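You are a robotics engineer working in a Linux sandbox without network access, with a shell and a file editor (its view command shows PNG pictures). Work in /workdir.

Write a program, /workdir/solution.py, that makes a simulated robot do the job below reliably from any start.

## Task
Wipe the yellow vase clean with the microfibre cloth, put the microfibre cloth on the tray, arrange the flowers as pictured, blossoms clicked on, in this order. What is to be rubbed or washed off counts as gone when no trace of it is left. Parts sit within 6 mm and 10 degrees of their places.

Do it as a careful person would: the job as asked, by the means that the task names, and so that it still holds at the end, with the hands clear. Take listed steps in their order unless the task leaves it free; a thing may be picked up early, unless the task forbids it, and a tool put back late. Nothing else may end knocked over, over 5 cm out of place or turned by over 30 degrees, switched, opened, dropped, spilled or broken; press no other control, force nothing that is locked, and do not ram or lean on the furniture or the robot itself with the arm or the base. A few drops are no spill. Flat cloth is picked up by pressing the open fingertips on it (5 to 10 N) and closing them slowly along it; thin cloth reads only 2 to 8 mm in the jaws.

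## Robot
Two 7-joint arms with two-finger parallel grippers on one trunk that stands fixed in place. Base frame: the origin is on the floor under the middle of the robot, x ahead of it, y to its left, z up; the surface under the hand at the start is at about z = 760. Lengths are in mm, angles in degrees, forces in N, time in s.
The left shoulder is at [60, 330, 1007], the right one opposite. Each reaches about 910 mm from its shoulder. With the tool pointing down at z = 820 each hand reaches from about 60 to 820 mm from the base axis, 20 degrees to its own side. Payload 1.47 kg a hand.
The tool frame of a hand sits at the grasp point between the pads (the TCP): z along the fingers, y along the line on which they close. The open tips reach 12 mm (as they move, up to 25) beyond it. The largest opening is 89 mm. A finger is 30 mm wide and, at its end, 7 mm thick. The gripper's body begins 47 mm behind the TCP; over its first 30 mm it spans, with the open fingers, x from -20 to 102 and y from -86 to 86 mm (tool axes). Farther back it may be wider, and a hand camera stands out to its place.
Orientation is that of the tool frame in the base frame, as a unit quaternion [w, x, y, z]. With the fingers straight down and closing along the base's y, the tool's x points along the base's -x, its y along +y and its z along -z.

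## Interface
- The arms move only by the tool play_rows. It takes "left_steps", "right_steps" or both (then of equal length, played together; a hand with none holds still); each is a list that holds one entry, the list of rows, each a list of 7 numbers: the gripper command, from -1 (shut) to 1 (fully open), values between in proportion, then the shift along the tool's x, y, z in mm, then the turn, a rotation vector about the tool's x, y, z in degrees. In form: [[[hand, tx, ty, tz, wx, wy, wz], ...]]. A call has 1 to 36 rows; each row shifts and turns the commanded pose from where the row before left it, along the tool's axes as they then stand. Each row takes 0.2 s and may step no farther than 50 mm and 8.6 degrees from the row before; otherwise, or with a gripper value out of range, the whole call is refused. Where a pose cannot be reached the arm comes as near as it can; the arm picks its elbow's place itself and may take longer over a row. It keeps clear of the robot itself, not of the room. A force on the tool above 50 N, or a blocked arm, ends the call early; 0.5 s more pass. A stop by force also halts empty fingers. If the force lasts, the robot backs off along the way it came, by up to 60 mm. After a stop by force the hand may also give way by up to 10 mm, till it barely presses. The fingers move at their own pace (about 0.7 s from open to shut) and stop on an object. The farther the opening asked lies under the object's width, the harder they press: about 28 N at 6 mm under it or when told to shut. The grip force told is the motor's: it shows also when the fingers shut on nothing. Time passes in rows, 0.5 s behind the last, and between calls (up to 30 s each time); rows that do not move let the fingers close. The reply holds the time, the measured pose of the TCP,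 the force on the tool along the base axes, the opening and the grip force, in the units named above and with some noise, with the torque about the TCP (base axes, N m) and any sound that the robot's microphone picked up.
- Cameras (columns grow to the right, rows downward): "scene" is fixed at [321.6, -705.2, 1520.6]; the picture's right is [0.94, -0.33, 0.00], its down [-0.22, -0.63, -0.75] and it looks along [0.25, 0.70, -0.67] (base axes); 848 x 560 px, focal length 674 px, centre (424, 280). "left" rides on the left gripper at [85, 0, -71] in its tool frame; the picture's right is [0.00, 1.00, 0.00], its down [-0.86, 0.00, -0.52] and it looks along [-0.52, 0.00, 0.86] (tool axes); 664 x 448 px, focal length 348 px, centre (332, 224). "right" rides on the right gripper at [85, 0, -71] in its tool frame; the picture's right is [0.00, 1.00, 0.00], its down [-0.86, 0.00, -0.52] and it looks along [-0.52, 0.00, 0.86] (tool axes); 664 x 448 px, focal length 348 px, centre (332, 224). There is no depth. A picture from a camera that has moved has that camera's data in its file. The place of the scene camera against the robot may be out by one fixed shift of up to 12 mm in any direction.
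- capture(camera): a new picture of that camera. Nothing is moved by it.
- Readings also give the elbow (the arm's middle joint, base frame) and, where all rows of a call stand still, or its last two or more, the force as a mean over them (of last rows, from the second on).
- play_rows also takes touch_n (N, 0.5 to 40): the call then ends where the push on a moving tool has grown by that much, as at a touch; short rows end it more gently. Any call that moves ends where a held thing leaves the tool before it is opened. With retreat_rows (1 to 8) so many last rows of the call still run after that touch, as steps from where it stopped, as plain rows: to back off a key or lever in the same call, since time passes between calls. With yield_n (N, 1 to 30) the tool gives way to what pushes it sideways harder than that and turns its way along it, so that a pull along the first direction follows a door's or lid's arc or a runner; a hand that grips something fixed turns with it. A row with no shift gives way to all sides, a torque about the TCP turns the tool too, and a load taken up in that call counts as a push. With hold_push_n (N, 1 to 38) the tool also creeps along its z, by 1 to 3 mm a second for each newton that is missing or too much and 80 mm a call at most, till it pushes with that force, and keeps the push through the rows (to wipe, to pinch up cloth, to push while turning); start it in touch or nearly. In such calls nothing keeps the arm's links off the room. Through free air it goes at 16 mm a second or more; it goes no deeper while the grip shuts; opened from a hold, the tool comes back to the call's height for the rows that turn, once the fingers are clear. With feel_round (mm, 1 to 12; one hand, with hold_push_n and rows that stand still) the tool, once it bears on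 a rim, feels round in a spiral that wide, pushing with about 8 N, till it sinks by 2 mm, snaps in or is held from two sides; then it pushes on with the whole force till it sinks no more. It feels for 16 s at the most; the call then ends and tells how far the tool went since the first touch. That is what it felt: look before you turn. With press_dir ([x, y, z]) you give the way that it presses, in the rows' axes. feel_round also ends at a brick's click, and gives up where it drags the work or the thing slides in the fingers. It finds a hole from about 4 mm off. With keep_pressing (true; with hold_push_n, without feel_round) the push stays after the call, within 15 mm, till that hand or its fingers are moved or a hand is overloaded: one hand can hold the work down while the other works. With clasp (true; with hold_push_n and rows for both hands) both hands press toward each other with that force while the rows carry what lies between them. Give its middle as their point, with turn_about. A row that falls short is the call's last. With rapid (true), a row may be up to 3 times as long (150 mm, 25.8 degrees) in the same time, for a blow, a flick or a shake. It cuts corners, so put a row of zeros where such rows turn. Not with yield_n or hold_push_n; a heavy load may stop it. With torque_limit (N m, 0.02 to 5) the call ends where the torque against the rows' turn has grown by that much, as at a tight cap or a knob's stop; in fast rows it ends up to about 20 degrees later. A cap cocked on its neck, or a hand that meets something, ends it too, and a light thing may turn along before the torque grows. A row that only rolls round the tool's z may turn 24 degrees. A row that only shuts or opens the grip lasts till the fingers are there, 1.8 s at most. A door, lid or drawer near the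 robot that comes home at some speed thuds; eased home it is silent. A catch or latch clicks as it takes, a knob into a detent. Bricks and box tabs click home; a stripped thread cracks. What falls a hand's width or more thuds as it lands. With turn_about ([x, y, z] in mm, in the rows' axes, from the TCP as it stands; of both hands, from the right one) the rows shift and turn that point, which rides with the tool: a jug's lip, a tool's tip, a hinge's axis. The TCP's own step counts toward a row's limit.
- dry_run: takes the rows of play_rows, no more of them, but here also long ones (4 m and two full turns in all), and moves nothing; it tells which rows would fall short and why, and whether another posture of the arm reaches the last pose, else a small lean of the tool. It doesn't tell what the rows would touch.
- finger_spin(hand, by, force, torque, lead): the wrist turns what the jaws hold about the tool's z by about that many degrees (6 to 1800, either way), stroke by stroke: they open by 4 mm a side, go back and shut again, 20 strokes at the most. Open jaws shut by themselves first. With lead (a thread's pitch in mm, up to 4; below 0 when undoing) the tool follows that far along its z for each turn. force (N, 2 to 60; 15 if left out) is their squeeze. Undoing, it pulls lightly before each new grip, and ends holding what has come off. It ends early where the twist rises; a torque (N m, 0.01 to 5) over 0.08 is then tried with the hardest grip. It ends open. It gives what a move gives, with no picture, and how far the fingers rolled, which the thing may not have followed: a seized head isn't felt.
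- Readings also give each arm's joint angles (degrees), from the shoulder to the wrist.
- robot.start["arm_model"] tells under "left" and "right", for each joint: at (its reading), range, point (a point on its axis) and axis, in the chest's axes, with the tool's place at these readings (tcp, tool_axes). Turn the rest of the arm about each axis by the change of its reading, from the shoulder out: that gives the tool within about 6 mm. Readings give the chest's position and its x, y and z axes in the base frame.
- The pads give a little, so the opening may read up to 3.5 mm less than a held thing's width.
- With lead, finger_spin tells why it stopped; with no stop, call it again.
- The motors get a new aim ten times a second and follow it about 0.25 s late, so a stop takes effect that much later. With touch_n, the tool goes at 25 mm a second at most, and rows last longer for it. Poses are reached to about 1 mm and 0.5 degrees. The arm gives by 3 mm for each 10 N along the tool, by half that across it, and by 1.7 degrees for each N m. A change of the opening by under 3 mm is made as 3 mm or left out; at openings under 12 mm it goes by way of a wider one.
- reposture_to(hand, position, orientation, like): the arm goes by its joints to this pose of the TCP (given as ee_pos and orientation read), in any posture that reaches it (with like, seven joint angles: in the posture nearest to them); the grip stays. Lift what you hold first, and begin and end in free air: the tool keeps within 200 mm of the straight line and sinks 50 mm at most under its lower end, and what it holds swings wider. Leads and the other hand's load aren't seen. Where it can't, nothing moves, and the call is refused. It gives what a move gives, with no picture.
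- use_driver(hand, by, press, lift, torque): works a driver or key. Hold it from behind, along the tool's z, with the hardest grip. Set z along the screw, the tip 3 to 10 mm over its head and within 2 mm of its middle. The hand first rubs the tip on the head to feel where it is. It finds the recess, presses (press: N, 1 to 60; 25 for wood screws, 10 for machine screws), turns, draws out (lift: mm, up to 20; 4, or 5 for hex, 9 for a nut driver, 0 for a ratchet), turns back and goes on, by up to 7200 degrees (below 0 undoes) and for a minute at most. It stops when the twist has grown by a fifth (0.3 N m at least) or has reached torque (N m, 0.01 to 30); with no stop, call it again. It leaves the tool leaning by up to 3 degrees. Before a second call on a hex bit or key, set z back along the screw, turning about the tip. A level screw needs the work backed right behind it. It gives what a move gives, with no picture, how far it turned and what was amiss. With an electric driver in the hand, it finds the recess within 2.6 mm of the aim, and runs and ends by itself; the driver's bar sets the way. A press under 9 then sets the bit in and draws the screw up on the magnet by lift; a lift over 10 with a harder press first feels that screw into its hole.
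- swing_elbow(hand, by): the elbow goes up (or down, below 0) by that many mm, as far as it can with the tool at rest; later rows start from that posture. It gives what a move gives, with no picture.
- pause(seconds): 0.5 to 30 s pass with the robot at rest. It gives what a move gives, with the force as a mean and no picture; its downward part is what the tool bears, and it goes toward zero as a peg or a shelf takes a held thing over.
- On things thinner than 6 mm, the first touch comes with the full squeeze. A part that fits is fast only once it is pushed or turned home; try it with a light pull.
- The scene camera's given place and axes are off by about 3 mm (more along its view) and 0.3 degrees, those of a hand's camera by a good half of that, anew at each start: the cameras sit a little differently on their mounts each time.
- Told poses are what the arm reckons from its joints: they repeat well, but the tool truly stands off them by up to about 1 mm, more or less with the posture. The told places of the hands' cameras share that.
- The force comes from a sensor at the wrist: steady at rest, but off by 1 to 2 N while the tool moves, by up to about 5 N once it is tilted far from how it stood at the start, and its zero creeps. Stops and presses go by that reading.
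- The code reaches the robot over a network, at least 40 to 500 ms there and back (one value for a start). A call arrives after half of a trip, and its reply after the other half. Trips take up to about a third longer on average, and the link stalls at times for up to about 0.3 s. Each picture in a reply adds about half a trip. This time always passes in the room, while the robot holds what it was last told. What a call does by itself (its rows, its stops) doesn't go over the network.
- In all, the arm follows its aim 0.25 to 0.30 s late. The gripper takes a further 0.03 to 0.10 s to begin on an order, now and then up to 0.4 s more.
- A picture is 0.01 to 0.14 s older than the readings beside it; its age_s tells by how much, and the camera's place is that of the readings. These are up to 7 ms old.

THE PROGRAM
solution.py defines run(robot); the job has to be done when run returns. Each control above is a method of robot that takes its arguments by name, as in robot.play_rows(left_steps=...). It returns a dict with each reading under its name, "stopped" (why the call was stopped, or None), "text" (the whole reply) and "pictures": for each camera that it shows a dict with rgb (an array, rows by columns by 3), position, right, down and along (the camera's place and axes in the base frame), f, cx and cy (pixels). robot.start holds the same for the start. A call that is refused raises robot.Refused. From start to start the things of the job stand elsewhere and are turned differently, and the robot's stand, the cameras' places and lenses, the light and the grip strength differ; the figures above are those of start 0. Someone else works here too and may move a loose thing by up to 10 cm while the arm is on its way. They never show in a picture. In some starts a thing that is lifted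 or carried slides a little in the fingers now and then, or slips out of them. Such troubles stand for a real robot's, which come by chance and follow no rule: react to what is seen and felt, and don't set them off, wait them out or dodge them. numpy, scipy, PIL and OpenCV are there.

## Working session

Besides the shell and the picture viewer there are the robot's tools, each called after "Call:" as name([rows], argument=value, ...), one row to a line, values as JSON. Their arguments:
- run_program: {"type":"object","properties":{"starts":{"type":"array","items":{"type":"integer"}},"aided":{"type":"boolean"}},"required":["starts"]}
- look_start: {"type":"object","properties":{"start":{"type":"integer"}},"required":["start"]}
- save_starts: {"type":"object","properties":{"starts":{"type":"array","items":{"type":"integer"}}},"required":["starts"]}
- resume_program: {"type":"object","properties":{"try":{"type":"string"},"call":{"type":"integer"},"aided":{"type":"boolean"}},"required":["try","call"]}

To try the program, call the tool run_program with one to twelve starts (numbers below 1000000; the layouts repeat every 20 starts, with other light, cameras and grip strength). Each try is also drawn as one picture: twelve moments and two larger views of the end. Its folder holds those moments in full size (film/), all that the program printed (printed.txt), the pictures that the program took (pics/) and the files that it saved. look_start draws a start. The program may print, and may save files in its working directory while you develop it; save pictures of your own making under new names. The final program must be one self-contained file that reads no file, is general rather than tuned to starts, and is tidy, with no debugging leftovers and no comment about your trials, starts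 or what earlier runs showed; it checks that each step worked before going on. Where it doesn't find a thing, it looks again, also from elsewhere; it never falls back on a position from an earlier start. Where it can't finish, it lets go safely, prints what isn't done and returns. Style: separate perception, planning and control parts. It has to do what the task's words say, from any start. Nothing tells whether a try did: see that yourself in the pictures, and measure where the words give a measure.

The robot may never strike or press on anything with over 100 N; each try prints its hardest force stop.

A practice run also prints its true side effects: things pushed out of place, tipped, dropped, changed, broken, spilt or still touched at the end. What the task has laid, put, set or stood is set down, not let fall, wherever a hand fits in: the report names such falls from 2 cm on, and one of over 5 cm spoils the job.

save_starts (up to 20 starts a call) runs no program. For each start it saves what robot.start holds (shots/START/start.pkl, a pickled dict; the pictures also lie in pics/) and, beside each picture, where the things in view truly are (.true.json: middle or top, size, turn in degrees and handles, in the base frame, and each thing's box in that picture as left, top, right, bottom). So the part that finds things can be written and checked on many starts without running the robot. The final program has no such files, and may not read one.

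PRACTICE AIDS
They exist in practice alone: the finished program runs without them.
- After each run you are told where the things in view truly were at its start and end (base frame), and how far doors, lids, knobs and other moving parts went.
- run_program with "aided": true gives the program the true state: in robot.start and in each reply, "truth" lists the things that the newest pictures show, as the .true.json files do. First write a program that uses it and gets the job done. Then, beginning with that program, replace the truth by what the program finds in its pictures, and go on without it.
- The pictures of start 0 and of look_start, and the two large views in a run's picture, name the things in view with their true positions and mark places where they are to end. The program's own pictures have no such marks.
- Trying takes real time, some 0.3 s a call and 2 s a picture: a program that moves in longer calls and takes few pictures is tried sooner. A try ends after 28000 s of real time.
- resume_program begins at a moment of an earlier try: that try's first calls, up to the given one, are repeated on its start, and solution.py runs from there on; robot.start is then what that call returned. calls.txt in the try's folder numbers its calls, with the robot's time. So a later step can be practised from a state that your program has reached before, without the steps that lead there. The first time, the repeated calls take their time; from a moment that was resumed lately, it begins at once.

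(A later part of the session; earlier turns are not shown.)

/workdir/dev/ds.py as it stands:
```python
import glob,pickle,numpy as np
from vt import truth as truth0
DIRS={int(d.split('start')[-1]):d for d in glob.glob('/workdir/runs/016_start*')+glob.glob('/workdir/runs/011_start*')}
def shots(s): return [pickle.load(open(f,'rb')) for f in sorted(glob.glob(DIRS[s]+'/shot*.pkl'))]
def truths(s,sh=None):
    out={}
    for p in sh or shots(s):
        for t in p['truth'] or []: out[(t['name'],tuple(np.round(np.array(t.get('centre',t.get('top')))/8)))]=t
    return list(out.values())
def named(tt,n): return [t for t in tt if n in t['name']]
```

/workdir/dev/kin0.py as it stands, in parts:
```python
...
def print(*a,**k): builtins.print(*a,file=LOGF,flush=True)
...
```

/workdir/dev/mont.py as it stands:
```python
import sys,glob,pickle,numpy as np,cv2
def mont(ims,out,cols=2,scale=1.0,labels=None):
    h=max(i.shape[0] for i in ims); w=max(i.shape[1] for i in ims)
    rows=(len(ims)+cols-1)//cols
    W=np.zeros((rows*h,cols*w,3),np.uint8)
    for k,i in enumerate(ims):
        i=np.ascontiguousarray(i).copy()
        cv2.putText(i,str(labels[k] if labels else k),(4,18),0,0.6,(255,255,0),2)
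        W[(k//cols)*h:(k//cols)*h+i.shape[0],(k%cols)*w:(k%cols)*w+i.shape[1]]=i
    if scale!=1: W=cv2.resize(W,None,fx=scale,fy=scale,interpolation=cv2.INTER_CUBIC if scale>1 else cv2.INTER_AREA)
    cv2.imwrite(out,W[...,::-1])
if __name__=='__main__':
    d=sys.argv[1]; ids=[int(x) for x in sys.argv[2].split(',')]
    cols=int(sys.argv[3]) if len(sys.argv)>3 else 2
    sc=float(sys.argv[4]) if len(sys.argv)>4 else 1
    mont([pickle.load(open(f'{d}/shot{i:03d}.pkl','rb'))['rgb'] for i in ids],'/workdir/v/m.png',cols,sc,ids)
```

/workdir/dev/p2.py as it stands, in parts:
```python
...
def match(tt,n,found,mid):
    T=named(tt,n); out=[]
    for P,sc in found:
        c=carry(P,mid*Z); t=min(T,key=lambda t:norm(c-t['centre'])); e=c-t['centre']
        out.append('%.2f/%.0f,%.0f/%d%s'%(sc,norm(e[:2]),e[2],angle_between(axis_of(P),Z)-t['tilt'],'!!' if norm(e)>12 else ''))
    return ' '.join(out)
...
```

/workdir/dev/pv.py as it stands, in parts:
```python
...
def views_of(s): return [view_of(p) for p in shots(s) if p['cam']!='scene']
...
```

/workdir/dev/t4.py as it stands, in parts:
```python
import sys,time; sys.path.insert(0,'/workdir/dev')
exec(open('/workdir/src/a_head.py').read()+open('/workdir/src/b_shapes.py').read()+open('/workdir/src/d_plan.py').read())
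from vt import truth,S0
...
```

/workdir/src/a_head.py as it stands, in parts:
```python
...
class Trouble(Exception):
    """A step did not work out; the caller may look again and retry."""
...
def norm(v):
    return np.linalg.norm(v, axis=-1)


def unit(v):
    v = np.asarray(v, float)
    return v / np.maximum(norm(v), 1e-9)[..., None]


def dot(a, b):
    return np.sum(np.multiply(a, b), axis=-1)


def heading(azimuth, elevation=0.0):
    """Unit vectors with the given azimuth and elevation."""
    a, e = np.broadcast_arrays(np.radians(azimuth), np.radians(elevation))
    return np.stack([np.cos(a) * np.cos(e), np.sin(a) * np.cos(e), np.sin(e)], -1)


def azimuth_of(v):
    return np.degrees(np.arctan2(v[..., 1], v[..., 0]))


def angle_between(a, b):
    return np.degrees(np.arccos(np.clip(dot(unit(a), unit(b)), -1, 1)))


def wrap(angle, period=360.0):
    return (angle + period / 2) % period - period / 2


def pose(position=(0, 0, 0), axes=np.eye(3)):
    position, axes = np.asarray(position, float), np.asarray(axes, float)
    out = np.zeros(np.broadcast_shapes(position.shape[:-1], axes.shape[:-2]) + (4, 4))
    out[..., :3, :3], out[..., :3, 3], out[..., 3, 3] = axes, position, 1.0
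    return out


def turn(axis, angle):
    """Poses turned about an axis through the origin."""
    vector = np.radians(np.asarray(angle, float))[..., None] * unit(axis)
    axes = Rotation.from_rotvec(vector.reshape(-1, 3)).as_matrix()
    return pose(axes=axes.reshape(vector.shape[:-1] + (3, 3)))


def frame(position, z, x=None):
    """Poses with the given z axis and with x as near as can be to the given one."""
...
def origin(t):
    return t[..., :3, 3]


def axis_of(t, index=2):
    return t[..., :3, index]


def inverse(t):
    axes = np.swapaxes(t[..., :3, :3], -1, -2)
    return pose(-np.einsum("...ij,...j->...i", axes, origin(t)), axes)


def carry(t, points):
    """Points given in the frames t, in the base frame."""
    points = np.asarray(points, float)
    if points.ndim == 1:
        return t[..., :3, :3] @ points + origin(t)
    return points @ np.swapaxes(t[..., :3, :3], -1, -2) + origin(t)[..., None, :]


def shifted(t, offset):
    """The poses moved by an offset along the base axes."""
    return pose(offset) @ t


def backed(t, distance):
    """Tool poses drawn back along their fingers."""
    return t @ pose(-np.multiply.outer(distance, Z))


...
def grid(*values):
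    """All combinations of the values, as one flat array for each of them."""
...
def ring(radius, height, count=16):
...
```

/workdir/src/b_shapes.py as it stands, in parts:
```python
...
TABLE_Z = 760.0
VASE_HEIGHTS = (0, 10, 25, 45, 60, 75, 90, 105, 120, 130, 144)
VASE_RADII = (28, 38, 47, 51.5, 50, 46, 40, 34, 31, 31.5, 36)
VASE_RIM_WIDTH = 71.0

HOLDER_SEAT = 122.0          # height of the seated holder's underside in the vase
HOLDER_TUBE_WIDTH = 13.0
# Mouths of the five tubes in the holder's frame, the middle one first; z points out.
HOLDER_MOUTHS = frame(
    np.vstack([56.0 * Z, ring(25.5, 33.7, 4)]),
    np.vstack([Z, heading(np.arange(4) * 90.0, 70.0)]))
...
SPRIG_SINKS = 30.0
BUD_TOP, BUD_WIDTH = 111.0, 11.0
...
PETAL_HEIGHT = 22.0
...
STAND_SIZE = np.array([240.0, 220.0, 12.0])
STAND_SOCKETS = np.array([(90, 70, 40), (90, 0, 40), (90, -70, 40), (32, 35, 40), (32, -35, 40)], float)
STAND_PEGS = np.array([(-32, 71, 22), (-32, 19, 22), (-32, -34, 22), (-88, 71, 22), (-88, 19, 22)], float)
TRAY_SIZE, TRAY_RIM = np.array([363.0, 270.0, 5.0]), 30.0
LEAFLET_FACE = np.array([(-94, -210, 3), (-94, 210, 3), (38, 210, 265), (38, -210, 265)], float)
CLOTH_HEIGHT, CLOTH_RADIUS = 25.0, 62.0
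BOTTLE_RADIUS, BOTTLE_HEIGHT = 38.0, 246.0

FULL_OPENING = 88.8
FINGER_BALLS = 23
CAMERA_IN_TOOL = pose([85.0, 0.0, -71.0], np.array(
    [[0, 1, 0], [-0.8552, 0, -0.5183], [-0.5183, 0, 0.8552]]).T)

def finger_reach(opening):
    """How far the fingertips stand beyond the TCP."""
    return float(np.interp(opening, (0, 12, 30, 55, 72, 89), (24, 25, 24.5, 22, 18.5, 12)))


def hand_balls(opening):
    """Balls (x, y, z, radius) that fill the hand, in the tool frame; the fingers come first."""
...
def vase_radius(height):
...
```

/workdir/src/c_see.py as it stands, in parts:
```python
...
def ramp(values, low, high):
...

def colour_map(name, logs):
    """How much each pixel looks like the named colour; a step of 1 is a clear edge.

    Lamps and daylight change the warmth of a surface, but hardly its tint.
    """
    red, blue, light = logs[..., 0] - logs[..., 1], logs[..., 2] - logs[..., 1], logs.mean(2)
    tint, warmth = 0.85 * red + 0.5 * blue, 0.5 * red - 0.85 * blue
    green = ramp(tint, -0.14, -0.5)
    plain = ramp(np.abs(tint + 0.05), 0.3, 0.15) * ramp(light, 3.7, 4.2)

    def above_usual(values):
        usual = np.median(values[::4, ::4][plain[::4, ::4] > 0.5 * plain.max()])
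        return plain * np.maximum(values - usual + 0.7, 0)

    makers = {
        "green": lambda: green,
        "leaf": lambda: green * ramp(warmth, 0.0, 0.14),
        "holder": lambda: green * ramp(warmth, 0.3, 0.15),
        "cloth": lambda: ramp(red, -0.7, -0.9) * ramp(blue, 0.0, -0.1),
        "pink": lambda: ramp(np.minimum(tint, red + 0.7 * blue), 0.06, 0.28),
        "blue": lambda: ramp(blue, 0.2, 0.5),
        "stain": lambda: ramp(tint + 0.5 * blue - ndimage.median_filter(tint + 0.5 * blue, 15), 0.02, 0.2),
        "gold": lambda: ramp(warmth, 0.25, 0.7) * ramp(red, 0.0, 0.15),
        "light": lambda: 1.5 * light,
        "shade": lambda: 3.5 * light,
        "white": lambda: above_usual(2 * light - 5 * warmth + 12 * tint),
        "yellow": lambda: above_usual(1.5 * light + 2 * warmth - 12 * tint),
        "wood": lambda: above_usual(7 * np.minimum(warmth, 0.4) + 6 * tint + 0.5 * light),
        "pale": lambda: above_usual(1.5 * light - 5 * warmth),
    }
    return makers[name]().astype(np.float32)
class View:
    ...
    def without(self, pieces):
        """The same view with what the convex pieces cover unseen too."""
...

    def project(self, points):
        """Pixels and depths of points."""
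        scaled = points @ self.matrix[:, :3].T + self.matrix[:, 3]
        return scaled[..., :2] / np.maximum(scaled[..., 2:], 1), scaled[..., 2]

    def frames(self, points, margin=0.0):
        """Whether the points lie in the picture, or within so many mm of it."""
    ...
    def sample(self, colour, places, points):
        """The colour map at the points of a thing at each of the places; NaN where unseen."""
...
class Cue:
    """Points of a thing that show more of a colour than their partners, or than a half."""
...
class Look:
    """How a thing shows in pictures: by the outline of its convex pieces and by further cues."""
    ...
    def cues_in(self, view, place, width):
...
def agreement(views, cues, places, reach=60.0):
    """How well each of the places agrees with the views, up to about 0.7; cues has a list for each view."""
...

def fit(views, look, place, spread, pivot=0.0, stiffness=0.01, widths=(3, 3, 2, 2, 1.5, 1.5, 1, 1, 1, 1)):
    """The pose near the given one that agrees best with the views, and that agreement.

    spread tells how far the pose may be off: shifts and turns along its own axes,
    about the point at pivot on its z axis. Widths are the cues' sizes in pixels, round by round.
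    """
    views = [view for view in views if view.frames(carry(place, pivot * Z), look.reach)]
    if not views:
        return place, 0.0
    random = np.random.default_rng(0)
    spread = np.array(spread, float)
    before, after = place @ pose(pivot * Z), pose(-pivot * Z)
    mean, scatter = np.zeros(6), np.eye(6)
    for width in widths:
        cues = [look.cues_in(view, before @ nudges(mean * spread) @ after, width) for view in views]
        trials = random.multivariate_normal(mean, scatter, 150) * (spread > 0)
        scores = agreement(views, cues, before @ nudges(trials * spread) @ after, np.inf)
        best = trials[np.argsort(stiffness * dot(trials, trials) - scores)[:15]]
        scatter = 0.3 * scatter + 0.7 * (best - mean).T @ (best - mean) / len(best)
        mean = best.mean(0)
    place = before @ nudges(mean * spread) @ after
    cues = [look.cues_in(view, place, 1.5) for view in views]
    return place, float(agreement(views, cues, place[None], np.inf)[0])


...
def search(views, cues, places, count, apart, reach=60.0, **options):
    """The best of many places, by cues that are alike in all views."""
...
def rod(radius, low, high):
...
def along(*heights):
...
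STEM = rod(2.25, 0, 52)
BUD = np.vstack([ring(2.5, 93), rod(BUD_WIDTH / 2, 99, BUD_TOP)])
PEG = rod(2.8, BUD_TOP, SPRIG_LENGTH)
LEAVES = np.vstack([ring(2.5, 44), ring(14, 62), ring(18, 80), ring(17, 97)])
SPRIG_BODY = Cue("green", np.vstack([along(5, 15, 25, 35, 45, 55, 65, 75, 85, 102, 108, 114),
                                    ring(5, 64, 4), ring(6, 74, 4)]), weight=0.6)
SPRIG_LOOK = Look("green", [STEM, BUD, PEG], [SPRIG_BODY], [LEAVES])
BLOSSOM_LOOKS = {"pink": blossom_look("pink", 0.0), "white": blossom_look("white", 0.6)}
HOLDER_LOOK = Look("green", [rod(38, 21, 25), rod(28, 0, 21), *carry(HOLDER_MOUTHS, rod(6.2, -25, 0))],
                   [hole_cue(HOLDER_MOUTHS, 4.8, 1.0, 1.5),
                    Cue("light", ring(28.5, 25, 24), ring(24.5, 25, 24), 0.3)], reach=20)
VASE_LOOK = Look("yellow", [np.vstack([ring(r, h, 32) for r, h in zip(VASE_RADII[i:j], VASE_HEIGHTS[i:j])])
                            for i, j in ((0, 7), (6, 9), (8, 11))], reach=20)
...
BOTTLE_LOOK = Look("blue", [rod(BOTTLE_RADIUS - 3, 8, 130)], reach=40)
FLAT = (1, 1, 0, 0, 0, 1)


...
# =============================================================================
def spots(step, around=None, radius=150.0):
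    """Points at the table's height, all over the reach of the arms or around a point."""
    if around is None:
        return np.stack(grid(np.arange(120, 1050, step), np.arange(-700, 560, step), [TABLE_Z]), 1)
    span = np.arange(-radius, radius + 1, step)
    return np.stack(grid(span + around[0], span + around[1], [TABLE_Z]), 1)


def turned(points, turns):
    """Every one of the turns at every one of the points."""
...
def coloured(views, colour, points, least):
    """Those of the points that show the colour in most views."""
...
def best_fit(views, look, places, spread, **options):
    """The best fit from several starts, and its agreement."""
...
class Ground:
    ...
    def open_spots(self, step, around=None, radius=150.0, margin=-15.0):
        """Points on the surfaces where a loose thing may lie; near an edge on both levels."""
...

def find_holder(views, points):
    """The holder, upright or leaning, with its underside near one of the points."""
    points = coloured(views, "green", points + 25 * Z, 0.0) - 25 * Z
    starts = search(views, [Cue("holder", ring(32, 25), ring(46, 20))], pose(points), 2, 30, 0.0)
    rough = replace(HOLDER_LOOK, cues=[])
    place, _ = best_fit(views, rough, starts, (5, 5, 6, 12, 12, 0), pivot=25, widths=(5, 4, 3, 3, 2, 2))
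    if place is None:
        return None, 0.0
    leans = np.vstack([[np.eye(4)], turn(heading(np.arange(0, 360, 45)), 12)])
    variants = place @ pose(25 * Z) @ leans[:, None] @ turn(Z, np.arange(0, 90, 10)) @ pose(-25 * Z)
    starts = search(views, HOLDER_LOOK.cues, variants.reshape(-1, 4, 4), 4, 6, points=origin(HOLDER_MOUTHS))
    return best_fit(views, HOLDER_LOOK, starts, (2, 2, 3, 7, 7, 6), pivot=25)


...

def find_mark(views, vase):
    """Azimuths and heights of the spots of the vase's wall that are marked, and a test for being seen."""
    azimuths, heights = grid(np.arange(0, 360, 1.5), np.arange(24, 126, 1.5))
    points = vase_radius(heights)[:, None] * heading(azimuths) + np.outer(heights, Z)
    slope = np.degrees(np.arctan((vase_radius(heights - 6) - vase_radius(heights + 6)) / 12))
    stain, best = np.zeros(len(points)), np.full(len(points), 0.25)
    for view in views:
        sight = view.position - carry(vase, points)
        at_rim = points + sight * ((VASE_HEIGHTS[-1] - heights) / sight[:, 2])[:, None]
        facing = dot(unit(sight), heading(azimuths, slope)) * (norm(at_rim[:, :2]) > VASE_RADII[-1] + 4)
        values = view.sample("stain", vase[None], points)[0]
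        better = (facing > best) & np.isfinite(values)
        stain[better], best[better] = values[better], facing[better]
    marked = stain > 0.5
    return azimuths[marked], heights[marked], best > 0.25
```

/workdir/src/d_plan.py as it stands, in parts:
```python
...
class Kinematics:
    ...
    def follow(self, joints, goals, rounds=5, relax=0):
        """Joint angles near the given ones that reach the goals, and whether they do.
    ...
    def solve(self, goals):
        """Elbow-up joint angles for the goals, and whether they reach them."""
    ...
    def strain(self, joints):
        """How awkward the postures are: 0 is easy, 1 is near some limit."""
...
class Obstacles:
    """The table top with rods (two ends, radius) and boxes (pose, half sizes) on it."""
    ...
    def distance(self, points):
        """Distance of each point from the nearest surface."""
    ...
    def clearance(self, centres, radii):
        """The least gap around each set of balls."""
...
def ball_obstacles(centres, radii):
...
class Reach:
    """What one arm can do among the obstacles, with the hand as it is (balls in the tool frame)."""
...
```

```bash
cd /workdir/src && python - <<'E'
import re
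s=open('b_shapes.py').read()
s=s.replace('''FULL_OPENING = 88.8
''','''# Rods (two ends and a radius) that fill each kind of part, and the height of its middle.
BLOSSOM_RODS = [(5 * Z, 13 * Z, 6.5)] + [(19 * Z, tip, 6.0) for tip in ring(12.3, 20, 5)]
PART_RODS = {
    "holder": [(12 * Z, carry(mouth, -5 * Z), 6.5) for mouth in HOLDER_MOUTHS]
    + [(a, b, 12.0) for a, b in zip(ring(27, 14, 8), np.roll(ring(27, 14, 8), 1, 0))],
    "sprig": [(2 * Z, 48 * Z, 2.5), (63 * Z, 84 * Z, 16.0), (102 * Z, 112 * Z, 6.0)],
    "pink": BLOSSOM_RODS,
    "white": BLOSSOM_RODS,
    "cloth": [(0 * Z, 0 * Z, CLOTH_RADIUS)],
}
PART_MIDDLES = {"holder": 28.0, "sprig": 59.0, "pink": 12.0, "white": 12.0}

FULL_OPENING = 88.8
''')
s=s.replace('''def finger_reach(opening):''','''@dataclass(eq=False)
class Part:
    """A part at a pose; score tells how clearly it was seen."""
    kind: str
    place: np.ndarray
    score: float = 1.0

    def middle(self):
        return carry(self.place, PART_MIDDLES[self.kind] * Z)

    def rods(self):
        return [(carry(self.place, a), carry(self.place, b), radius) for a, b, radius in PART_RODS[self.kind]]

    def balls(self):
        return np.array([(*centre, radius) for a, b, radius in self.rods()
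                         for centre in np.linspace(a, b, int(norm(b - a) / max(radius, 7)) + 1)])


def finger_reach(opening):''')
open('b_shapes.py','w').write(s)

s=open('c_see.py').read()
s=s.replace('''    green = ramp(tint, -0.14, -0.5)
''','''    cloth = ramp(red, -0.7, -0.9) * ramp(blue, 0.0, -0.1)
    green = ramp(tint, -0.14, -0.5)
''')
s=s.replace('''        "cloth": lambda: ramp(red, -0.7, -0.9) * ramp(blue, 0.0, -0.1),
''','''        "cloth": lambda: cloth,
''')
s=s.replace('''        "stain": lambda: ramp(tint + 0.5 * blue - ndimage.median_filter(tint + 0.5 * blue, 15), 0.02, 0.2),
''','''        "stain": lambda: ramp(above_neighbours(tint + 0.5 * blue), 0.02, 0.2),
''')
s=s.replace('''def colour_map(name, logs):''','''def above_neighbours(values):
    steps = np.clip(128 + 100 * values, 0, 255).astype(np.uint8)
    return values - (cv2.medianBlur(steps, 25) - 127.5) / 100


def colour_map(name, logs):''')
s=s.replace('''    def project(self, points):
''','''    def within(self, place):
        """The same view for things that are given in the frame of that place."""
        view = copy.copy(self)
        view.position, view.axes = carry(inverse(place), self.position), self.axes @ place[:3, :3]
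        view.matrix = self.matrix @ place
        return view

    def project(self, points):
''')
s=s.replace('''def fit(views, look, place, spread, pivot=0.0, stiffness=0.01, widths=(3, 3, 2, 2, 1.5, 1.5, 1, 1, 1, 1)):
    """The pose near the given one that agrees best with the views, and that agreement.

    spread tells how far the pose may be off: shifts and turns along its own axes,
    about the point at pivot on its z axis. Widths are the cues' sizes in pixels, round by round.
    """
''','''def match(views, look, place):
    """How well the views agree with a thing at that place."""
    return float(agreement(views, [look.cues_in(view, place, 1.5) for view in views], place[None], np.inf)[0])


def fit(views, look, place, spread, pivot=0.0, across=None, stiffness=0.01,
        widths=(4, 3, 2.5, 2, 1.5, 1.5, 1, 1, 1, 1)):
    """The pose near the given one that agrees best with the views, and that agreement.

    spread tells how far the pose may be off: shifts and turns along its own axes (or with y
    toward across), about the point at pivot on its z axis. Widths are the cues' sizes in
    pixels, round by round.
    """
''')
s=s.replace('''    before, after = place @ pose(pivot * Z), pose(-pivot * Z)
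''','''    sideways = axis_of(place, 0) if across is None else np.cross(across, axis_of(place))
    before = frame(carry(place, pivot * Z), axis_of(place), sideways)
    after = inverse(before) @ place
''')
s=s.replace('''    cues = [look.cues_in(view, place, 1.5) for view in views]
    return place, float(agreement(views, cues, place[None], np.inf)[0])
''','''    return place, match(views, look, place)
''')
s=s.replace('''FLAT = (1, 1, 0, 0, 0, 1)
''','''PART_LOOKS = {"holder": HOLDER_LOOK, "sprig": SPRIG_LOOK, **BLOSSOM_LOOKS}
# In the hand or in the vase, a sprig stands before the holder's colder green.
RAISED_LOOKS = {**PART_LOOKS, "sprig": Look("leaf", [STEM, BUD, PEG], [replace(SPRIG_BODY, colour="leaf", weight=0.3)],
                                            [LEAVES], edge=0.5)}
BUD_LOOK = Look("leaf", [BUD, PEG], reach=120, edge=0.8)
FLAT = (1, 1, 0, 0, 0, 1)
''')
# part finders share one signature
i=s.index('def find_holder'); j=s.index('def find_mark')
s=s[:i]+'''def holder_finder(views, kind, points):
    """A search for the holder, upright or leaning, with its underside near one of the points."""
    places = pose(coloured(views, "green", points + 25 * Z, 0.0) - 25 * Z)
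    rough = replace(PART_LOOKS[kind], cues=[])
    leans = np.vstack([[np.eye(4)], turn(heading(np.arange(0, 360, 45)), 12)])
    variants = (pose(25 * Z) @ leans[:, None] @ turn(Z, np.arange(0, 90, 10)) @ pose(-25 * Z)).reshape(-1, 4, 4)

    def best(views):
        starts = search(views, [Cue("holder", ring(32, 25), ring(46, 20))], places, 2, 30, 0.0)
        place, _ = best_fit(views, rough, starts, (5, 5, 6, 12, 12, 0), pivot=25, widths=(5, 4, 3, 3, 2, 2))
        if place is None:
            return None, 0.0
        starts = search(views, HOLDER_LOOK.cues, place @ variants, 4, 6, points=origin(HOLDER_MOUTHS))
        return best_fit(views, HOLDER_LOOK, starts, (2, 2, 3, 7, 7, 6), pivot=25)

    return best


def sprig_finder(views, kind, points):
    """A search for a sprig that stands or lies with its leaves over one of the points."""
    line = along(5, 15, 25, 35, 104, 112)
    cues = [SPRIG_BODY, Cue("green", np.vstack([line, line]), np.vstack([line + 10 * Y, line - 10 * Y]))]
    postures = []
    for height, elevation, step in ((14, 8, 10), (28, 22, 10), (20, -19, 10), (64, 85, 60)):
        ways = frame(np.zeros(3), heading(np.arange(0, 360, step), elevation)) @ pose(-65 * Z)
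        places = turned(coloured(views, "green", points + height * Z, 0.0), ways)
        postures.append(places[np.argsort(-agreement(views, [cues] * len(views), places))[:1500]])

    def best(views):
        starts = np.vstack([search(views, cues, places, 2, 15, points=along(0, 118)) for places in postures])
        starts = search(views, cues, starts, 6, 5, points=along(0, 118))
        return best_fit(views, PART_LOOKS[kind], starts, (5, 3, 4, 5, 7, 0), pivot=60)

    return best


def blossom_finder(views, colour, points):
    """A search for a blossom of that colour that stands or lies at one of the points."""
    look = PART_LOOKS[colour]
    upright = turn(Z, np.arange(0, 72, 12))
    tipped = frame(10.5 * Z, heading(np.arange(0, 360, 15), 21), Z) @ pose(-14 * Z)
    blob = [Cue(colour, np.vstack([ring(5, 14, 8), ring(10, 18, 8)]), ring(25, 12)),
            Cue("gold", ring(1.2, 16, 8), ring(6.5, 16, 8), 0.5)]
    shape = [Cue(colour, np.vstack([ring(3, 3, 6), ring(3, 9, 6)]), np.vstack([ring(13, 3, 6), ring(9, -7, 6)])),
             Cue(colour, ring(13.5, 21.5, 15), ring(21, 24, 15)), *look.cues]
    places = pose(coloured(views, colour, points + 15 * Z, 0.1) - 15 * Z)

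    def best(views):
        found = []
        for middle in origin(search(views, blob, places, 2 if colour == "pink" else 5, 15, 0.0)):
            near = points[norm(points - middle) < 13]
            for ways, tries, spread in ((upright, 1, (2.5, 2.5, 2, 3, 3, 14)), (tipped, 2, (2, 3, 3, 8, 4, 16))):
                starts = search(views, shape, turned(near, ways), tries, 7, 0.0, points=along(0, 22))
                found.append(best_fit(views, look, starts, spread, pivot=15))
        return max(found, key=lambda pair: pair[1], default=(None, 0.0))

    return best


def part_pieces(parts):
    """Convex pieces that cover the parts with a little to spare."""
    return [carry(part.place, piece + 2 * unit(piece - piece.mean(0)) + 2 * unit(piece * (1, 1, 0)))
            for part in parts for piece in (*PART_LOOKS[part.kind].pieces, *PART_LOOKS[part.kind].covers)]


def blanked(views, pieces):
    return [view.without(pieces) for view in views]


def find_parts(views, kind, points, count):
    """Up to so many parts of a kind, the clearest first; each is blanked out before the next is looked for."""
    best = {"holder": holder_finder, "sprig": sprig_finder}.get(kind, blossom_finder)(views, kind, points)
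    found = []
    for _ in range(count):
        part = Part(kind, *best(views))
        if part.score < FAINT:
            break
        if kind == "sprig" or all(norm(part.middle() - other.middle()) > 20 for other in found):
            found.append(part)
        views = blanked(views, part_pieces([part]))
    return found


def refit_part(views, part, size=1.0):
    """The part as the views show it near its pose."""
    spread = {"holder": (3, 3, 3, 4, 4, 5), "sprig": (3, 3, 3, 4, 4, 0)}.get(part.kind, (2.5, 2.5, 2.5, 4, 4, 8))
    return Part(part.kind, *fit(views, PART_LOOKS[part.kind], part.place, np.multiply(spread, size),
                                PART_MIDDLES[part.kind]))


@dataclass
class Mark:
    """A mark on the vase's wall: its middle and its half sizes, as azimuth and height."""
    azimuth: float
    height: float
    sweep: float
    rise: float


'''+s[j:]
i=s.index('def find_mark')
s=s[:i]+'''def find_mark(views, vase, least):
    """The largest mark of at least so many mm2 on the vase, or None; and the azimuths that are seen well."""
    azimuths, heights = grid(np.arange(0, 360, 1.5), np.arange(24, 126, 1.5))
    points = origin(vase) + vase_radius(heights)[:, None] * heading(azimuths) + np.outer(heights, Z)
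    slope = np.degrees(np.arctan((vase_radius(heights - 6) - vase_radius(heights + 6)) / 12))
    stain, best = np.zeros(len(points)), np.full(len(points), 0.3)
    for view in views:
        sight = view.position - points
        at_rim = points - origin(vase) + sight * ((VASE_HEIGHTS[-1] - heights) / sight[:, 2])[:, None]
        facing = dot(unit(sight), heading(azimuths, slope)) * (norm(at_rim[:, :2]) > VASE_RADII[-1] + 5)
        values = view.sample("stain", pose()[None], points)[0]
        better = (facing > best) & np.isfinite(values)
        stain[better], best[better] = values[better], facing[better]
    seen = (best > 0.3)[(heights > 55) & (heights < 100)].reshape(240, -1).mean(1) > 0.7
    marked = (stain > 0.5).reshape(240, -1)
    centre = 1.5 * ndimage.uniform_filter1d(marked.sum(1, float), 25, mode="wrap").argmax()
    offsets = wrap(azimuths - centre)
    chosen = marked.ravel() & (np.abs(offsets) < 35)
    if 1.8 * chosen.sum() < least:
        return None, 1.5 * np.flatnonzero(seen)
    (left, right), (low, high) = (np.percentile(values[chosen], (2, 98)) for values in (offsets, heights))
    mark = Mark(centre + (left + right) / 2, (low + high) / 2, (right - left) / 2, (high - low) / 2)
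    return mark, 1.5 * np.flatnonzero(seen)


'''
s=s.replace('''def spots(step, around=None''','''FAINT, CLEAR = 0.18, 0.3  # agreements that make a thing worth a closer look, and that confirm it


def spots(step, around=None''')
open('c_see.py','w').write(s)
E
cd ../dev && cat > p6.py <<'E'
from pv import *
np.set_printoptions(suppress=True,precision=2)
for s in (20,29,1,3,25):
    V=views_of(s); tt=truths(s); c=np.array(named(tt,'cloth')[0]['centre'])
    out=[]
    for name,P in (('cloth',c+ring(30,5,30)),('holder',np.array(named(tt,'holder')[0]['centre'])+ring(30,-3,30)),('sprig',np.array([t['centre'] for t in named(tt,'sprig')],float))):
        vals=[]
        for v in V:
            uv,d=v.project(P); ok=v.frames(P)
            for u in uv[ok].astype(int):
                if not v.hidden[u[1],u[0]]: l=v.logs[u[1],u[0]]; vals.append((l[0]-l[1],l[2]-l[1]))
        vals=np.array(vals); print(s,name,'red',np.percentile(vals[:,0],[5,50,95]),'blue',np.percentile(vals[:,1],[5,50,95]))
E
python p6.py
```

```text
20 cloth red [-1.03 -0.97 -0.93] blue [-0.32 -0.3  -0.28]
20 holder red [-0.6  -0.43 -0.28] blue [-0.37 -0.23 -0.04]
20 sprig red [-0.45 -0.37 -0.17] blue [-0.81 -0.61 -0.25]
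29 cloth red [-1.04 -1.01 -0.97] blue [-0.3  -0.26 -0.24]
29 holder red [-0.56 -0.32 -0.25] blue [-0.33 -0.19 -0.05]
29 sprig red [-0.44 -0.33 -0.13] blue [-0.81 -0.55 -0.14]
1 cloth red [-1.03 -0.99 -0.95] blue [-0.33 -0.31 -0.29]
1 holder red [-0.57 -0.36  0.03] blue [-0.35 -0.11  0.07]
1 sprig red [-0.46 -0.32 -0.14] blue [-0.78 -0.59 -0.19]
3 cloth red [-1.05 -0.98 -0.94] blue [-0.31 -0.29 -0.27]
3 holder red [-0.56 -0.42 -0.28] blue [-0.36 -0.22  0.07]
3 sprig red [-0.5  -0.34 -0.24] blue [-0.85 -0.66 -0.34]
25 cloth red [-1.03 -0.97 -0.93] blue [-0.31 -0.3  -0.27]
25 holder red [-0.51 -0.38 -0.17] blue [-0.35 -0.2   0.01]
25 sprig red [-0.41 -0.27 -0.03] blue [-0.8  -0.55 -0.11]
```

```bash
cd /workdir/src && python - <<'E'
s=open('c_see.py').read()
s=s.replace('''    cloth = ramp(red, -0.7, -0.9) * ramp(blue, 0.0, -0.1)
''','')
s=s.replace('''        "cloth": lambda: cloth,
''','''        "cloth": lambda: ramp(red, -0.7, -0.9) * ramp(blue, 0.0, -0.1),
''')
open('c_see.py','w').write(s)
E
cat > e_scene.py <<'E'
# =============================================================================
# Planning: the scene
# =============================================================================
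def box(place, centre, half):
    return place @ pose(centre), np.array(half, float)


def ground_obstacles(ground):
    """The stand, the tray with the bottle, the leaflet and the unseen corner behind the tray."""
    rods = [(carry(ground.stand, top * (1, 1, 0)), carry(ground.stand, top - drop * Z), radius)
            for tops, drop, radius in ((STAND_SOCKETS, 7, 11.0), (STAND_PEGS, 2, 4.0)) for top in tops]
    foot = origin(ground.bottle)
    rods += [(foot + 30 * Z, foot + 120 * Z, BOTTLE_RADIUS + 4), (foot + 160 * Z, foot + (BOTTLE_HEIGHT - 40) * Z, 55.0)]
    length, width, _ = TRAY_SIZE / 2
    slope = LEAFLET_FACE[2] - LEAFLET_FACE[1]
    face = ground.leaflet @ frame(LEAFLET_FACE.mean(0), slope, X)
    boxes = [box(ground.stand, (0, 0, 0), STAND_SIZE * (0.5, 0.5, 1) + (2, 2, 0)),
             box(ground.tray, (0, 0, 0), (length, width, TRAY_SIZE[2])),
             box(ground.tray, (2 - length, 0, 0), (5, width + 2, TRAY_RIM)),
             box(ground.tray, (0, width - 2, 0), (length, 5, TRAY_RIM)),
             box(ground.tray, (length + 200, 0, 0), (205, 700, 450)),
             box(ground.tray, (length, width + 210, 0), (length - 20, 200, 450)),
             box(face, (5, 0, 0), (12, LEAFLET_FACE[1, 1] + 6, norm(slope) / 2 + 4)),
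             box(ground.leaflet, (68, 0, 0), (32, LEAFLET_FACE[1, 1] + 6, LEAFLET_FACE[2, 2] + 4))]
    return Obstacles(rods, boxes)


def vase_obstacles(vase):
    foot = origin(vase)
    rim = foot + ring(31, VASE_HEIGHTS[-1] - 6, 8)
    return Obstacles([(foot + 40 * Z, foot + 52 * Z, 53.0), (foot + 60 * Z, foot + 105 * Z, 38.0)]
                     + [(a, b, 7.0) for a, b in zip(rim, np.roll(rim, 1, 0))])


def part_obstacles(parts, shrink=0.0):
    return Obstacles([(a, b, radius - shrink) for part in parts for a, b, radius in part.rods()], floor=0.0)


UNSEEN_TABLE = Obstacles(boxes=[(pose((700, 0, TABLE_Z)), np.array([480.0, 900.0, 270.0]))])


@dataclass
class Scene:
    """Where things are, as far as is known."""
    ground: Ground
    vase: np.ndarray
    cloth: np.ndarray = None
    loose: list = field(default_factory=list)
    holder: np.ndarray = None                     # its pose, once it sits in the vase
    sprigs: dict = field(default_factory=dict)    # tube -> pose in the holder's frame
    blossoms: dict = field(default_factory=dict)  # tube -> pose in the sprig's frame

    def sprig(self, tube):
        return Part("sprig", self.holder @ self.sprigs[tube])

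    def blossom(self, tube):
        return Part(blossom_colour(tube), self.sprig(tube).place @ self.blossoms[tube])

    def flowers(self):
        return [self.sprig(tube) for tube in self.sprigs] + [self.blossom(tube) for tube in self.blossoms]

    def mounted(self):
        return [] if self.holder is None else [Part("holder", self.holder), *self.flowers()]

    def steps_left(self):
        """Kinds and tubes of the parts still to be mounted, in the leaflet's order; the far left first."""
        tubes = list(range(len(HOLDER_MOUTHS)))
        if self.holder is not None:
            tubes[1:] = sorted(tubes[1:], key=lambda tube: -axis_of(self.holder @ HOLDER_MOUTHS[tube]) @ (1, 2, 0))
        return ([("holder", None)] * (self.holder is None)
                + [("sprig", tube) for tube in tubes if tube not in self.sprigs]
                + [(blossom_colour(tube), tube) for tube in tubes if tube not in self.blossoms])

    def seats(self, kind, tube):
        """The poses in which a part is mounted, one for each way that it may be turned."""
        if kind == "holder":
            return pose(origin(self.vase) + HOLDER_SEAT * Z) @ turn(Z, HOLDER_YAW + np.arange(4) * 90.0)
        rolls = turn(Z, np.arange(0, 360, 15))
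        if kind == "sprig":
            return self.holder @ HOLDER_MOUTHS[tube] @ pose(-SPRIG_SINKS * Z) @ rolls
        return self.sprig(tube).place @ pose(BUD_TOP * Z) @ rolls

    def fixed(self):
        """All obstacles but the loose parts."""
        return ground_obstacles(self.ground) + vase_obstacles(self.vase) + part_obstacles(self.mounted())

    def obstacles(self):
        found = self.fixed() + part_obstacles(self.loose)
        if self.cloth is not None:
            found += Obstacles(boxes=[(pose(self.cloth), np.array([CLOTH_RADIUS, CLOTH_RADIUS, 1.8 * CLOTH_HEIGHT]))])
        return found

    def covers(self):
        """Convex pieces over what might be mistaken for a loose part."""
        pieces = [carry(self.ground.leaflet, LEAFLET_FACE), *part_pieces(self.mounted())]
        pieces += [carry(self.vase, piece) for piece in VASE_LOOK.pieces]
        return pieces + ([] if self.cloth is None else [self.cloth + rod(1.5 * CLOTH_RADIUS, 5, CLOTH_HEIGHT)])


def blossom_colour(tube):
    return "pink" if tube else "white"


# =============================================================================
# Planning: grasps
# =============================================================================
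@dataclass(frozen=True)
class Grip:
    """A way to hold a thing."""
    name: str
    opening: float  # with which the fingers come and go
    widths: tuple   # between which the shut fingers read if they hold it
    height: float   # of the gripped spot on the thing's axis
    slack: tuple    # how far it may sit off in the fingers: across, between them, along its axis, and turns

    def reach(self):
        return finger_reach(np.mean(self.widths))

    def holds(self, azimuths, leans):
        """Tool poses that come down on the thing's axis, leaning with the camera on the lower side."""
        depths = {"tube": 9.0, "petals": 11.0, "bud": 5 - np.abs(leans) / 12}[self.name]
        tools = pose(self.height * Z) @ turn(Z, azimuths) @ turn(Y, leans) @ turn(X, 180)
        return backed(tools, self.reach() - depths)


BY_TUBE = Grip("tube", 36, (9, 17), 50, (2.5, 1.5, 1.5, 1, 4, 5))
BY_PETALS = Grip("petals", 50, (22, 39), PETAL_HEIGHT, (2.5, 1.5, 1.0, 3, 5, 8))
BY_BUD = Grip("bud", 30, (7.5, 14), 107, (2.5, 1.5, 1.2, 1, 5, 0))
BY_STEM = Grip("stem", 22, (2, 8), 22, (2.5, 1.5, 3, 1.5, 6, 0))
BY_LEAVES = Grip("leaves", 52, (3, 42), 70, (4, 4, 4, 10, 10, 0))
BY_FOLD = Grip("fold", 60, (2.5, 35), 0, ())
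AXIAL_GRIPS = {"holder": BY_TUBE, "sprig": BY_BUD, "pink": BY_PETALS, "white": BY_PETALS}
LEAN_COSTS = {"tube": {-20: 0.6, -10: 0.2, 0: 0.0, 10: 0.15, 20: 0.5},
              "petals": {0: 0.1, 10: 0.0, 20: 0.2, 30: 0.7, 40: 1.5},
              "bud": {0: 0.0, 10: 0.3, 20: 0.9}}
HOVER = 60.0        # the hand waits so far behind a grasp
DETOUR_COST = 4.0   # of setting a part down and taking it anew


@dataclass
class Held:
    """A thing in a hand, with its pose in the tool frame."""
    part: Part
    grip: Grip

    def hand(self):
        return np.vstack([hand_balls(np.mean(self.grip.widths)), self.part.balls()])


@dataclass
class Plan:
    """A tool pose, the joint angles from which the hand comes to it, and what that costs."""
    side: str
    tool: np.ndarray
    joints: np.ndarray
    cost: float
    grip: Grip = None
    part: Part = None


def cheapest(plans):
    return min((plan for plan in plans if plan), key=lambda plan: plan.cost, default=None)


def axial_grasps(part):
    """Tool poses that take the part from its top, with their leans and costs."""
    grip = AXIAL_GRIPS[part.kind]
    steps = {"tube": np.arange(45, 360, 90), "petals": np.arange(0, 360, 18), "bud": np.arange(0, 360, 20)}
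    azimuths, leans = grid(steps[grip.name], list(LEAN_COSTS[grip.name]))
    costs = np.array([LEAN_COSTS[grip.name][lean] for lean in leans])
    if grip is BY_PETALS:  # three petals on the pads hold better than two
        costs += 0.8 * (azimuths % 36 == 0)
    return part.place @ grip.holds(azimuths, leans), leans, costs


def side_grasps(sprig, grip, clear):
    """Tool poses that take a sprig from its side, each as deep as the test clear allows, with their costs."""
    azimuths, leans, ways = grid(np.arange(0, 360, 30), (0, 15, 30, 45, 60, 75), (1, -1))
    fingers, axis = -heading(azimuths, 90 - leans), axis_of(sprig.place)
    kept = (np.abs(fingers @ axis) < 0.52) & ((leans > 0) | (azimuths == 0))
    fingers, ways, leans = fingers[kept, None], ways[kept, None, None], leans[kept]
    if grip is BY_STEM:
        heights, depths = grid((26, 18, 10), (8, 6, 4.5, 3, 1.5))
        extra = (26 - heights) ** 2 / 500 + (8 - depths) ** 2 / 40
    else:
        heights, depths = grid([grip.height], (12, 9, 6))
        extra = 1.5 + (12 - depths) / 10
    tools = frame(carry(sprig.place, along(*heights)) + (depths - grip.reach())[:, None] * fingers,
                  fingers, ways * axis)
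    costs = np.where(clear(tools), extra, np.inf)
    best = (np.arange(len(tools)), costs.argmin(1))
    return tools[best], costs[best] + leans / 90 + np.abs(fingers[:, 0] @ axis) / 2


class Planner:
    """Chooses hands, grasps and postures in the scene; joints holds each arm's present angles."""

    def __init__(self, scene, kinematics, joints):
        self.scene, self.kinematics, self.joints = scene, kinematics, joints

    def rate(self, side, hand, obstacles, stages, least_gap, costs):
        """Joint angles at the first stage and full costs of the candidates that pass through the stages."""
        joints, full = np.zeros((len(costs), 7)), np.full(len(costs), np.inf)
        worth = np.isfinite(costs)
        joints[worth], _, strain = Reach(self.kinematics[side], hand, obstacles).rate(
            [stage[worth] for stage in stages], least_gap)
        full[worth] = costs[worth] + strain + norm(joints[worth] - self.joints[side]) / 400
        return joints, full

    def choose(self, side, hand, obstacles, stages, least_gap, costs):
        """The plan for the cheapest candidate's last stage, or None."""
        joints, costs = self.rate(side, hand, obstacles, stages, least_gap, costs)
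        if not np.isfinite(costs).any():
            return None
        best = costs.argmin()
        return Plan(side, stages[-1][best], joints[best], costs[best])

    @staticmethod
    def tightness(hand, obstacles, tools, wanted=10.0):
        """A cost for coming near the rods among the obstacles."""
        gaps = Obstacles(obstacles.rods, floor=0.0).clearance(carry(tools, hand[:, :3]), hand[:, 3])
        return 1.5 * np.clip(1 - gaps / wanted, 0, None) ** 2

    def put(self, side, held, tube):
        """How the hand mounts what it holds."""
        kind, place = held.part.kind, held.part.place
        seats = self.scene.seats(kind, tube)
        tools, way = seats @ inverse(place), axis_of(seats[0]) * RISES[kind]
        hand, obstacles = hand_balls(held.grip.opening), self.scene.obstacles()
        joint = carry(seats[0], SPRIG_SINKS * Z * (kind == "sprig"))
        sight = np.linspace(joint, carry(shifted(tools, way / 2), origin(CAMERA_IN_TOOL)), 12)[2:]
        others = [part for part in self.scene.flowers() if norm(carry(part.place, BUD_TOP * Z) - joint) > 10]
        costs = np.clip(1 - part_obstacles(others).distance(sight).min(0) / 8, 0, 2) / 2
        costs += self.tightness(hand, part_obstacles(self.scene.flowers()), tools)
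        stages = [shifted(tools, way), backed(tools, 40), shifted(tools, way / 2), tools]
        return self.choose(side, hand, obstacles, stages, 2.0, costs)

    def lean_costs(self, side, kind, tube):
        """For each lean of a grasp from the top, what it costs to mount the part with that hand."""
        grip, costs = AXIAL_GRIPS[kind], {}
        for lean in LEAN_COSTS[grip.name]:
            plan = self.put(side, Held(Part(kind, inverse(grip.holds(45.0, lean))), grip), tube)
            costs[lean] = plan.cost if plan else np.inf
        return costs

    def pick(self, parts, tube):
        """Which of the parts to take for the tube, with which hand and how."""
        kind = parts[0].kind
        sequels = {side: self.lean_costs(side, kind, tube) for side in SIDES}
        return cheapest(plan for part in parts for plan in self._picks(part, sequels))

    def _picks(self, part, sequels):
        others = [other for other in self.scene.loose if other is not part]
        obstacles = self.scene.fixed() + part_obstacles([part]) + part_obstacles(others, shrink=3.0)
        raised = part.balls()
        buried = part_obstacles(others).clearance(raised[:, :3] + along(12, 24)[:, None], raised[:, 3]).min() < -4
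        for grip in (AXIAL_GRIPS[part.kind], *(BY_STEM, BY_LEAVES) * (part.kind == "sprig")):
            hand = hand_balls(grip.opening)
            if grip in (BY_STEM, BY_LEAVES):
                tools, costs = side_grasps(part, grip, lambda tools: obstacles.clearance(
                    carry(tools, hand[:, :3]), hand[:, 3]) >= 1.3)
                onward = {side: 1.5 + min(cost + LEAN_COSTS["bud"][lean] for lean, cost in sequels[other].items())
                          for side, other in zip(SIDES, SIDES[::-1])}
            else:
                tools, leans, costs = axial_grasps(part)
                onward = {side: np.array([sequels[side][lean] for lean in leans]) for side in SIDES}
            costs = costs + self.tightness(hand, self.scene.fixed() + part_obstacles(others), tools)
            stages = [backed(tools, HOVER), shifted(tools, lift_of(part)), backed(tools, 20), tools]
            for side in SIDES:
                detour = np.inf if grip is BY_BUD else DETOUR_COST + 2.0 * (grip is not AXIAL_GRIPS[part.kind])
                extra = np.minimum(onward[side], detour) + 1.5 * buried + 4 * max(CLEAR + 0.1 - part.score, 0)
                plan = self.choose(side, hand, obstacles, stages, 1.2, costs + extra)
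                yield plan and replace(plan, grip=grip, part=part)

    def rest(self, side, held):
        """Where to set down what the hand holds, so that either hand can take it from there."""
        obstacles, ground, kind = self.scene.obstacles(), self.scene.ground, held.part.kind
        points = ground.open_spots(30, margin=55.0)
        points = points[(points[:, 2] == TABLE_Z) & (ground.height(points, 40) == TABLE_Z)]
        room = Obstacles(obstacles.rods, obstacles.boxes, 0.0).distance(points + 15 * Z)
        costs = np.clip(1 - room / 75, 0, None) * 4 + np.where(room < 28, np.inf, 0)
        for kinematics in self.kinematics.values():
            tools = frame(points + 40 * Z, -Z, kinematics.points[0] - points)
            joints, reached = kinematics.solve(tools)
            costs += np.where(reached, kinematics.strain(joints), 3)
        best = np.argsort(costs)[:12]
        if kind == "sprig":
            azimuths, elevations = grid(np.arange(0, 360, 30), (10, 22, 36))
            upward = carry(inverse(held.part.place), -100 * Z) - carry(inverse(held.part.place), 0 * Z)
            ways = frame(3 * Z, heading(azimuths, elevations), Z) @ turn(Z, -azimuth_of(upward))
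            ways, extra = pose(-55 * heading(azimuths)) @ ways, elevations / 12
        else:
            ways, extra = turn(Z, np.arange(0, 360, 20)), np.zeros(18)
        places = turned(points[best], ways)
        tools, balls = places @ inverse(held.part.place), Part(kind, pose()).balls()
        room = Obstacles(obstacles.rods, obstacles.boxes, 0.0).clearance(carry(places, balls[:, :3]), balls[:, 3])
        costs = np.add.outer(costs[best], extra).ravel() + np.where(room < 8, np.inf, 0)
        stages = [shifted(tools, HOVER * Z), backed(tools, 40), tools]
        return self.choose(side, hand_balls(held.grip.opening), obstacles, stages, 1.0, costs)

    def handover(self, side, held, tube):
        """Plans for the hand that shows the sprig and for the other one, which takes its bud; or None."""
        other, obstacles = SIDES[1 - SIDES.index(side)], self.scene.obstacles()
        lean_costs = {lean: cost + LEAN_COSTS["bud"][lean]
                      for lean, cost in self.lean_costs(other, "sprig", tube).items()}
        lean = min(lean_costs, key=lean_costs.get)
        if np.isinf(lean_costs[lean]):
            return None
        toward = np.sign(self.kinematics[other].points[0, 1])
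        x, y, z, azimuths, elevations = grid(np.arange(280, 600, 70), np.arange(-280, 281, 80), (860, 930, 1010),
                                             toward * np.array([60, 90, 120]), (30, 55))
        upward = axis_of(inverse(held.part.place)) * -1
        places = (frame(np.stack([x, y, z], 1), heading(azimuths, elevations), Z)
                  @ turn(Z, -azimuth_of(upward)) @ pose(-PART_MIDDLES["sprig"] * Z))
        over_table = carry(inverse(self.scene.ground.table), origin(places))[:, :2].min(1) > 70
        tools = places @ inverse(held.part.place)
        joints, costs = self.rate(side, held.hand(), obstacles, [tools, backed(tools, HOVER)], 25,
                                  np.where(over_table, (z - 860) / 200, np.inf))
        hand, holds = hand_balls(BY_BUD.opening), BY_BUD.holds(np.arange(0, 360, 30), lean)
        found = []
        for i in np.argsort(costs)[:min(40, np.isfinite(costs).sum())]:
            centres, radii = self.kinematics[side].balls(joints[i], hand_balls(held.grip.opening))
            grasps = places[i] @ holds
            plan = self.choose(other, hand, obstacles + ball_obstacles(centres[0], radii),
                               [backed(grasps, HOVER), backed(grasps, 30), grasps], 12,
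                               costs[i] + self.tightness(hand, obstacles, grasps, 50))
            if plan:
                found.append((Plan(side, tools[i], joints[i], costs[i]), plan))
            if len(found) == 8:
                break
        return min(found, key=lambda pair: pair[1].cost, default=None)

    def view(self, side, hand, target, azimuth, elevation, distance):
        """How the hand's camera gets to see the target from about that direction and distance."""
        turns, tilts, steps, rolls = grid((0, -15, 15, -35, 35), (0, 15), (0, 60), np.arange(0, 360, 30))
        out = heading(azimuth + turns, np.minimum(elevation + tilts, 90))
        cameras = frame(target + (distance + steps)[:, None] * out, -out, heading(azimuth + 90)) @ turn(Z, rolls)
        tools = cameras @ inverse(CAMERA_IN_TOOL)
        costs = (np.abs(turns) + tilts) / 30 + steps / 100 + angle_between(axis_of(tools), -Z) / 60
        return self.choose(side, hand, self.scene.obstacles(), [tools], 25, costs)

    def cloth(self, side, points, others):
        """How to pinch the cloth at, or lay it on, the first of the points that is in reach."""
        azimuths, leans, order = grid(np.arange(0, 360, 15), (0, -8, 8, -16, 16), range(len(points)))
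        tips = points[order.astype(int)] + 14 * Z
        tools = backed(pose(tips) @ turn(Z, azimuths) @ turn(Y, leans) @ turn(X, 180), finger_reach(BY_FOLD.opening))
        hand, obstacles = hand_balls(BY_FOLD.opening), self.scene.fixed() + part_obstacles(self.scene.loose) + others
        costs = np.abs(leans) / 10 + order / 2 + self.tightness(hand, obstacles, tools, 35)
        return self.choose(side, hand, obstacles, [shifted(tools, height * Z) for height in (130, 60, 0)], 4, costs)

    def wipe(self, mark):
        """Plans for the hand that holds and turns the vase, and for the one that wipes."""
        foot, found = origin(self.scene.vase), []
        clear = ground_obstacles(self.scene.ground) + part_obstacles(self.scene.loose)
        for wiper, keeper in (SIDES, SIDES[::-1]):
            if not self.cloth(wiper, self.scene.cloth[None], Obstacles()):
                continue
            toward = np.sign(self.kinematics[wiper].points[0, 1])
            facings, tilts, ways = grid(toward * np.arange(60, 151, 10), (26, 38), (1, -1))
            wipe = Wipe(foot, mark, facings, tilts, ways)
            stages = [wipe.ready(), *(wipe.tool(turn, height, 15) for turn, height in wipe.corners())]
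            hand, pad = hand_balls(12), carry(wipe.tool(0, mark.height, 20), finger_reach(12) * Z)
            crowding = np.clip(1 - part_obstacles(self.scene.loose).distance(pad * (1, 1, 0) + 790 * Z) / 70, 0, 1)
            joints, costs = self.rate(wiper, hand, clear, stages, 5, np.abs(np.abs(facings) - 100) / 50
                                      + (tilts - 26) / 30 + crowding + self.tightness(hand, clear, stages[1], 25))
            for i in np.argsort(costs)[:min(8, np.isfinite(costs).sum())]:
                arm = self.kinematics[wiper].follow(joints[i], stages[2][i][None], 10)[0]
                centres, radii = self.kinematics[wiper].balls(arm, hand)
                hold = self._vase_hold(keeper, mark, facings[i], clear, ball_obstacles(centres[0], radii))
                if hold:
                    found.append((costs[i] + hold.cost, hold, Plan(wiper, stages[0][i], joints[i], costs[i]),
                                  Wipe(foot, mark, facings[i], tilts[i], ways[i])))
        if not found:
            raise Trouble("the mark cannot be reached")
        return min(found, key=lambda entry: entry[0])[1:]

    def _vase_hold(self, side, mark, facing, obstacles, wiping_arm):
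        offsets = np.array([-30.0, 30.0, 0.0])
        swings = np.linspace(0, wrap(facing - mark.azimuth), 10)
        top, hand = origin(self.scene.vase) + (VASE_HEIGHTS[-1] - 1) * Z, hand_balls(FULL_OPENING)
        tools = [frame(top, -Z, heading(mark.azimuth + offsets + swing)) for swing in swings]
        costs = np.array([0, 0.4, 0.6]) + self.tightness(hand, wiping_arm, tools[-1], 30) * 3
        stages = [backed(tools[0], HOVER), *tools, *tools[-2::-1]]
        return self.choose(side, hand, obstacles, stages, 10, costs)


@dataclass
class Wipe:
    """Tool poses for wiping a mark on a vase that is turned so that the mark faces a given way."""
    foot: np.ndarray
    mark: Mark
    facing: float
    tilt: float  # of the fingers below the level
    way: float   # 1 or -1: the side on which the camera rides

    def tool(self, turn, height, offset):
        """The pose with the fingertips so far off the wall, at a height and so far round from the mark."""
        around, fingers = self.facing + turn, -heading(self.facing + 0.7 * turn, self.tilt)
        tips = self.foot + height * Z + vase_radius(height) * heading(around) + offset * heading(around, 15)
        return backed(frame(tips, fingers, np.cross(Z, fingers) * np.expand_dims(self.way, -1)), finger_reach(12))

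    def ready(self):
        return shifted(self.tool(0, self.mark.height, 80), 30 * Z)

    def corners(self):
        low, high = self.heights()[[0, -1]]
        return [(-self.sweep(), low), (0, low), (self.sweep(), low), (self.sweep(), high), (-self.sweep(), high)]

    def sweep(self):
        return np.clip(self.mark.sweep, 12, 24)

    def heights(self):
        rise = max(self.mark.rise + 3, 18)
        return np.linspace(max(self.mark.height - rise, 45), min(self.mark.height + rise, 104), 4)

    def strokes(self, shares, offset):
        """Up and down strokes at these shares of the mark's half width."""
        heights = [*self.heights(), *self.heights()[-2::-1]]
        return [self.tool(share * self.sweep(), height, offset) for share in shares for height in heights]


def lift_of(part):
    """The way along which a part comes free: a standing sprig is drawn out along its stem."""
    standing = part.kind == "sprig" and axis_of(part.place)[2] > 0.8
    return HOVER * (axis_of(part.place) if standing else Z)


E
python - <<'E'
s=open('/workdir/src/b_shapes.py').read()
s=s.replace('''HOLDER_TUBE_WIDTH = 13.0
''','''HOLDER_YAW = 45.0            # the leaflet shows the tubes on the diagonals ...
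VASE_FRONT = 174.0           # ... of a vase whose marked side has this azimuth
''')
s=s.replace('''VASE_RIM_WIDTH = 71.0''','''VASE_RIM_WIDTHS = (62, 80)''')
s=s.replace('''FULL_OPENING = 88.8
''','''SIDES = ("left", "right")
FULL_OPENING = 88.8
''')
open('/workdir/src/b_shapes.py','w').write(s)
s=open('/workdir/src/e_scene.py').read()
s=s.replace('''DETOUR_COST = 4.0 ''','''RISES = {"holder": 70.0, "sprig": 75.0, "pink": 32.0, "white": 32.0}  # a held part waits so far over its seat
DETOUR_COST = 4.0 ''')
open('/workdir/src/e_scene.py','w').write(s)
E
```

```text
(no output)
```

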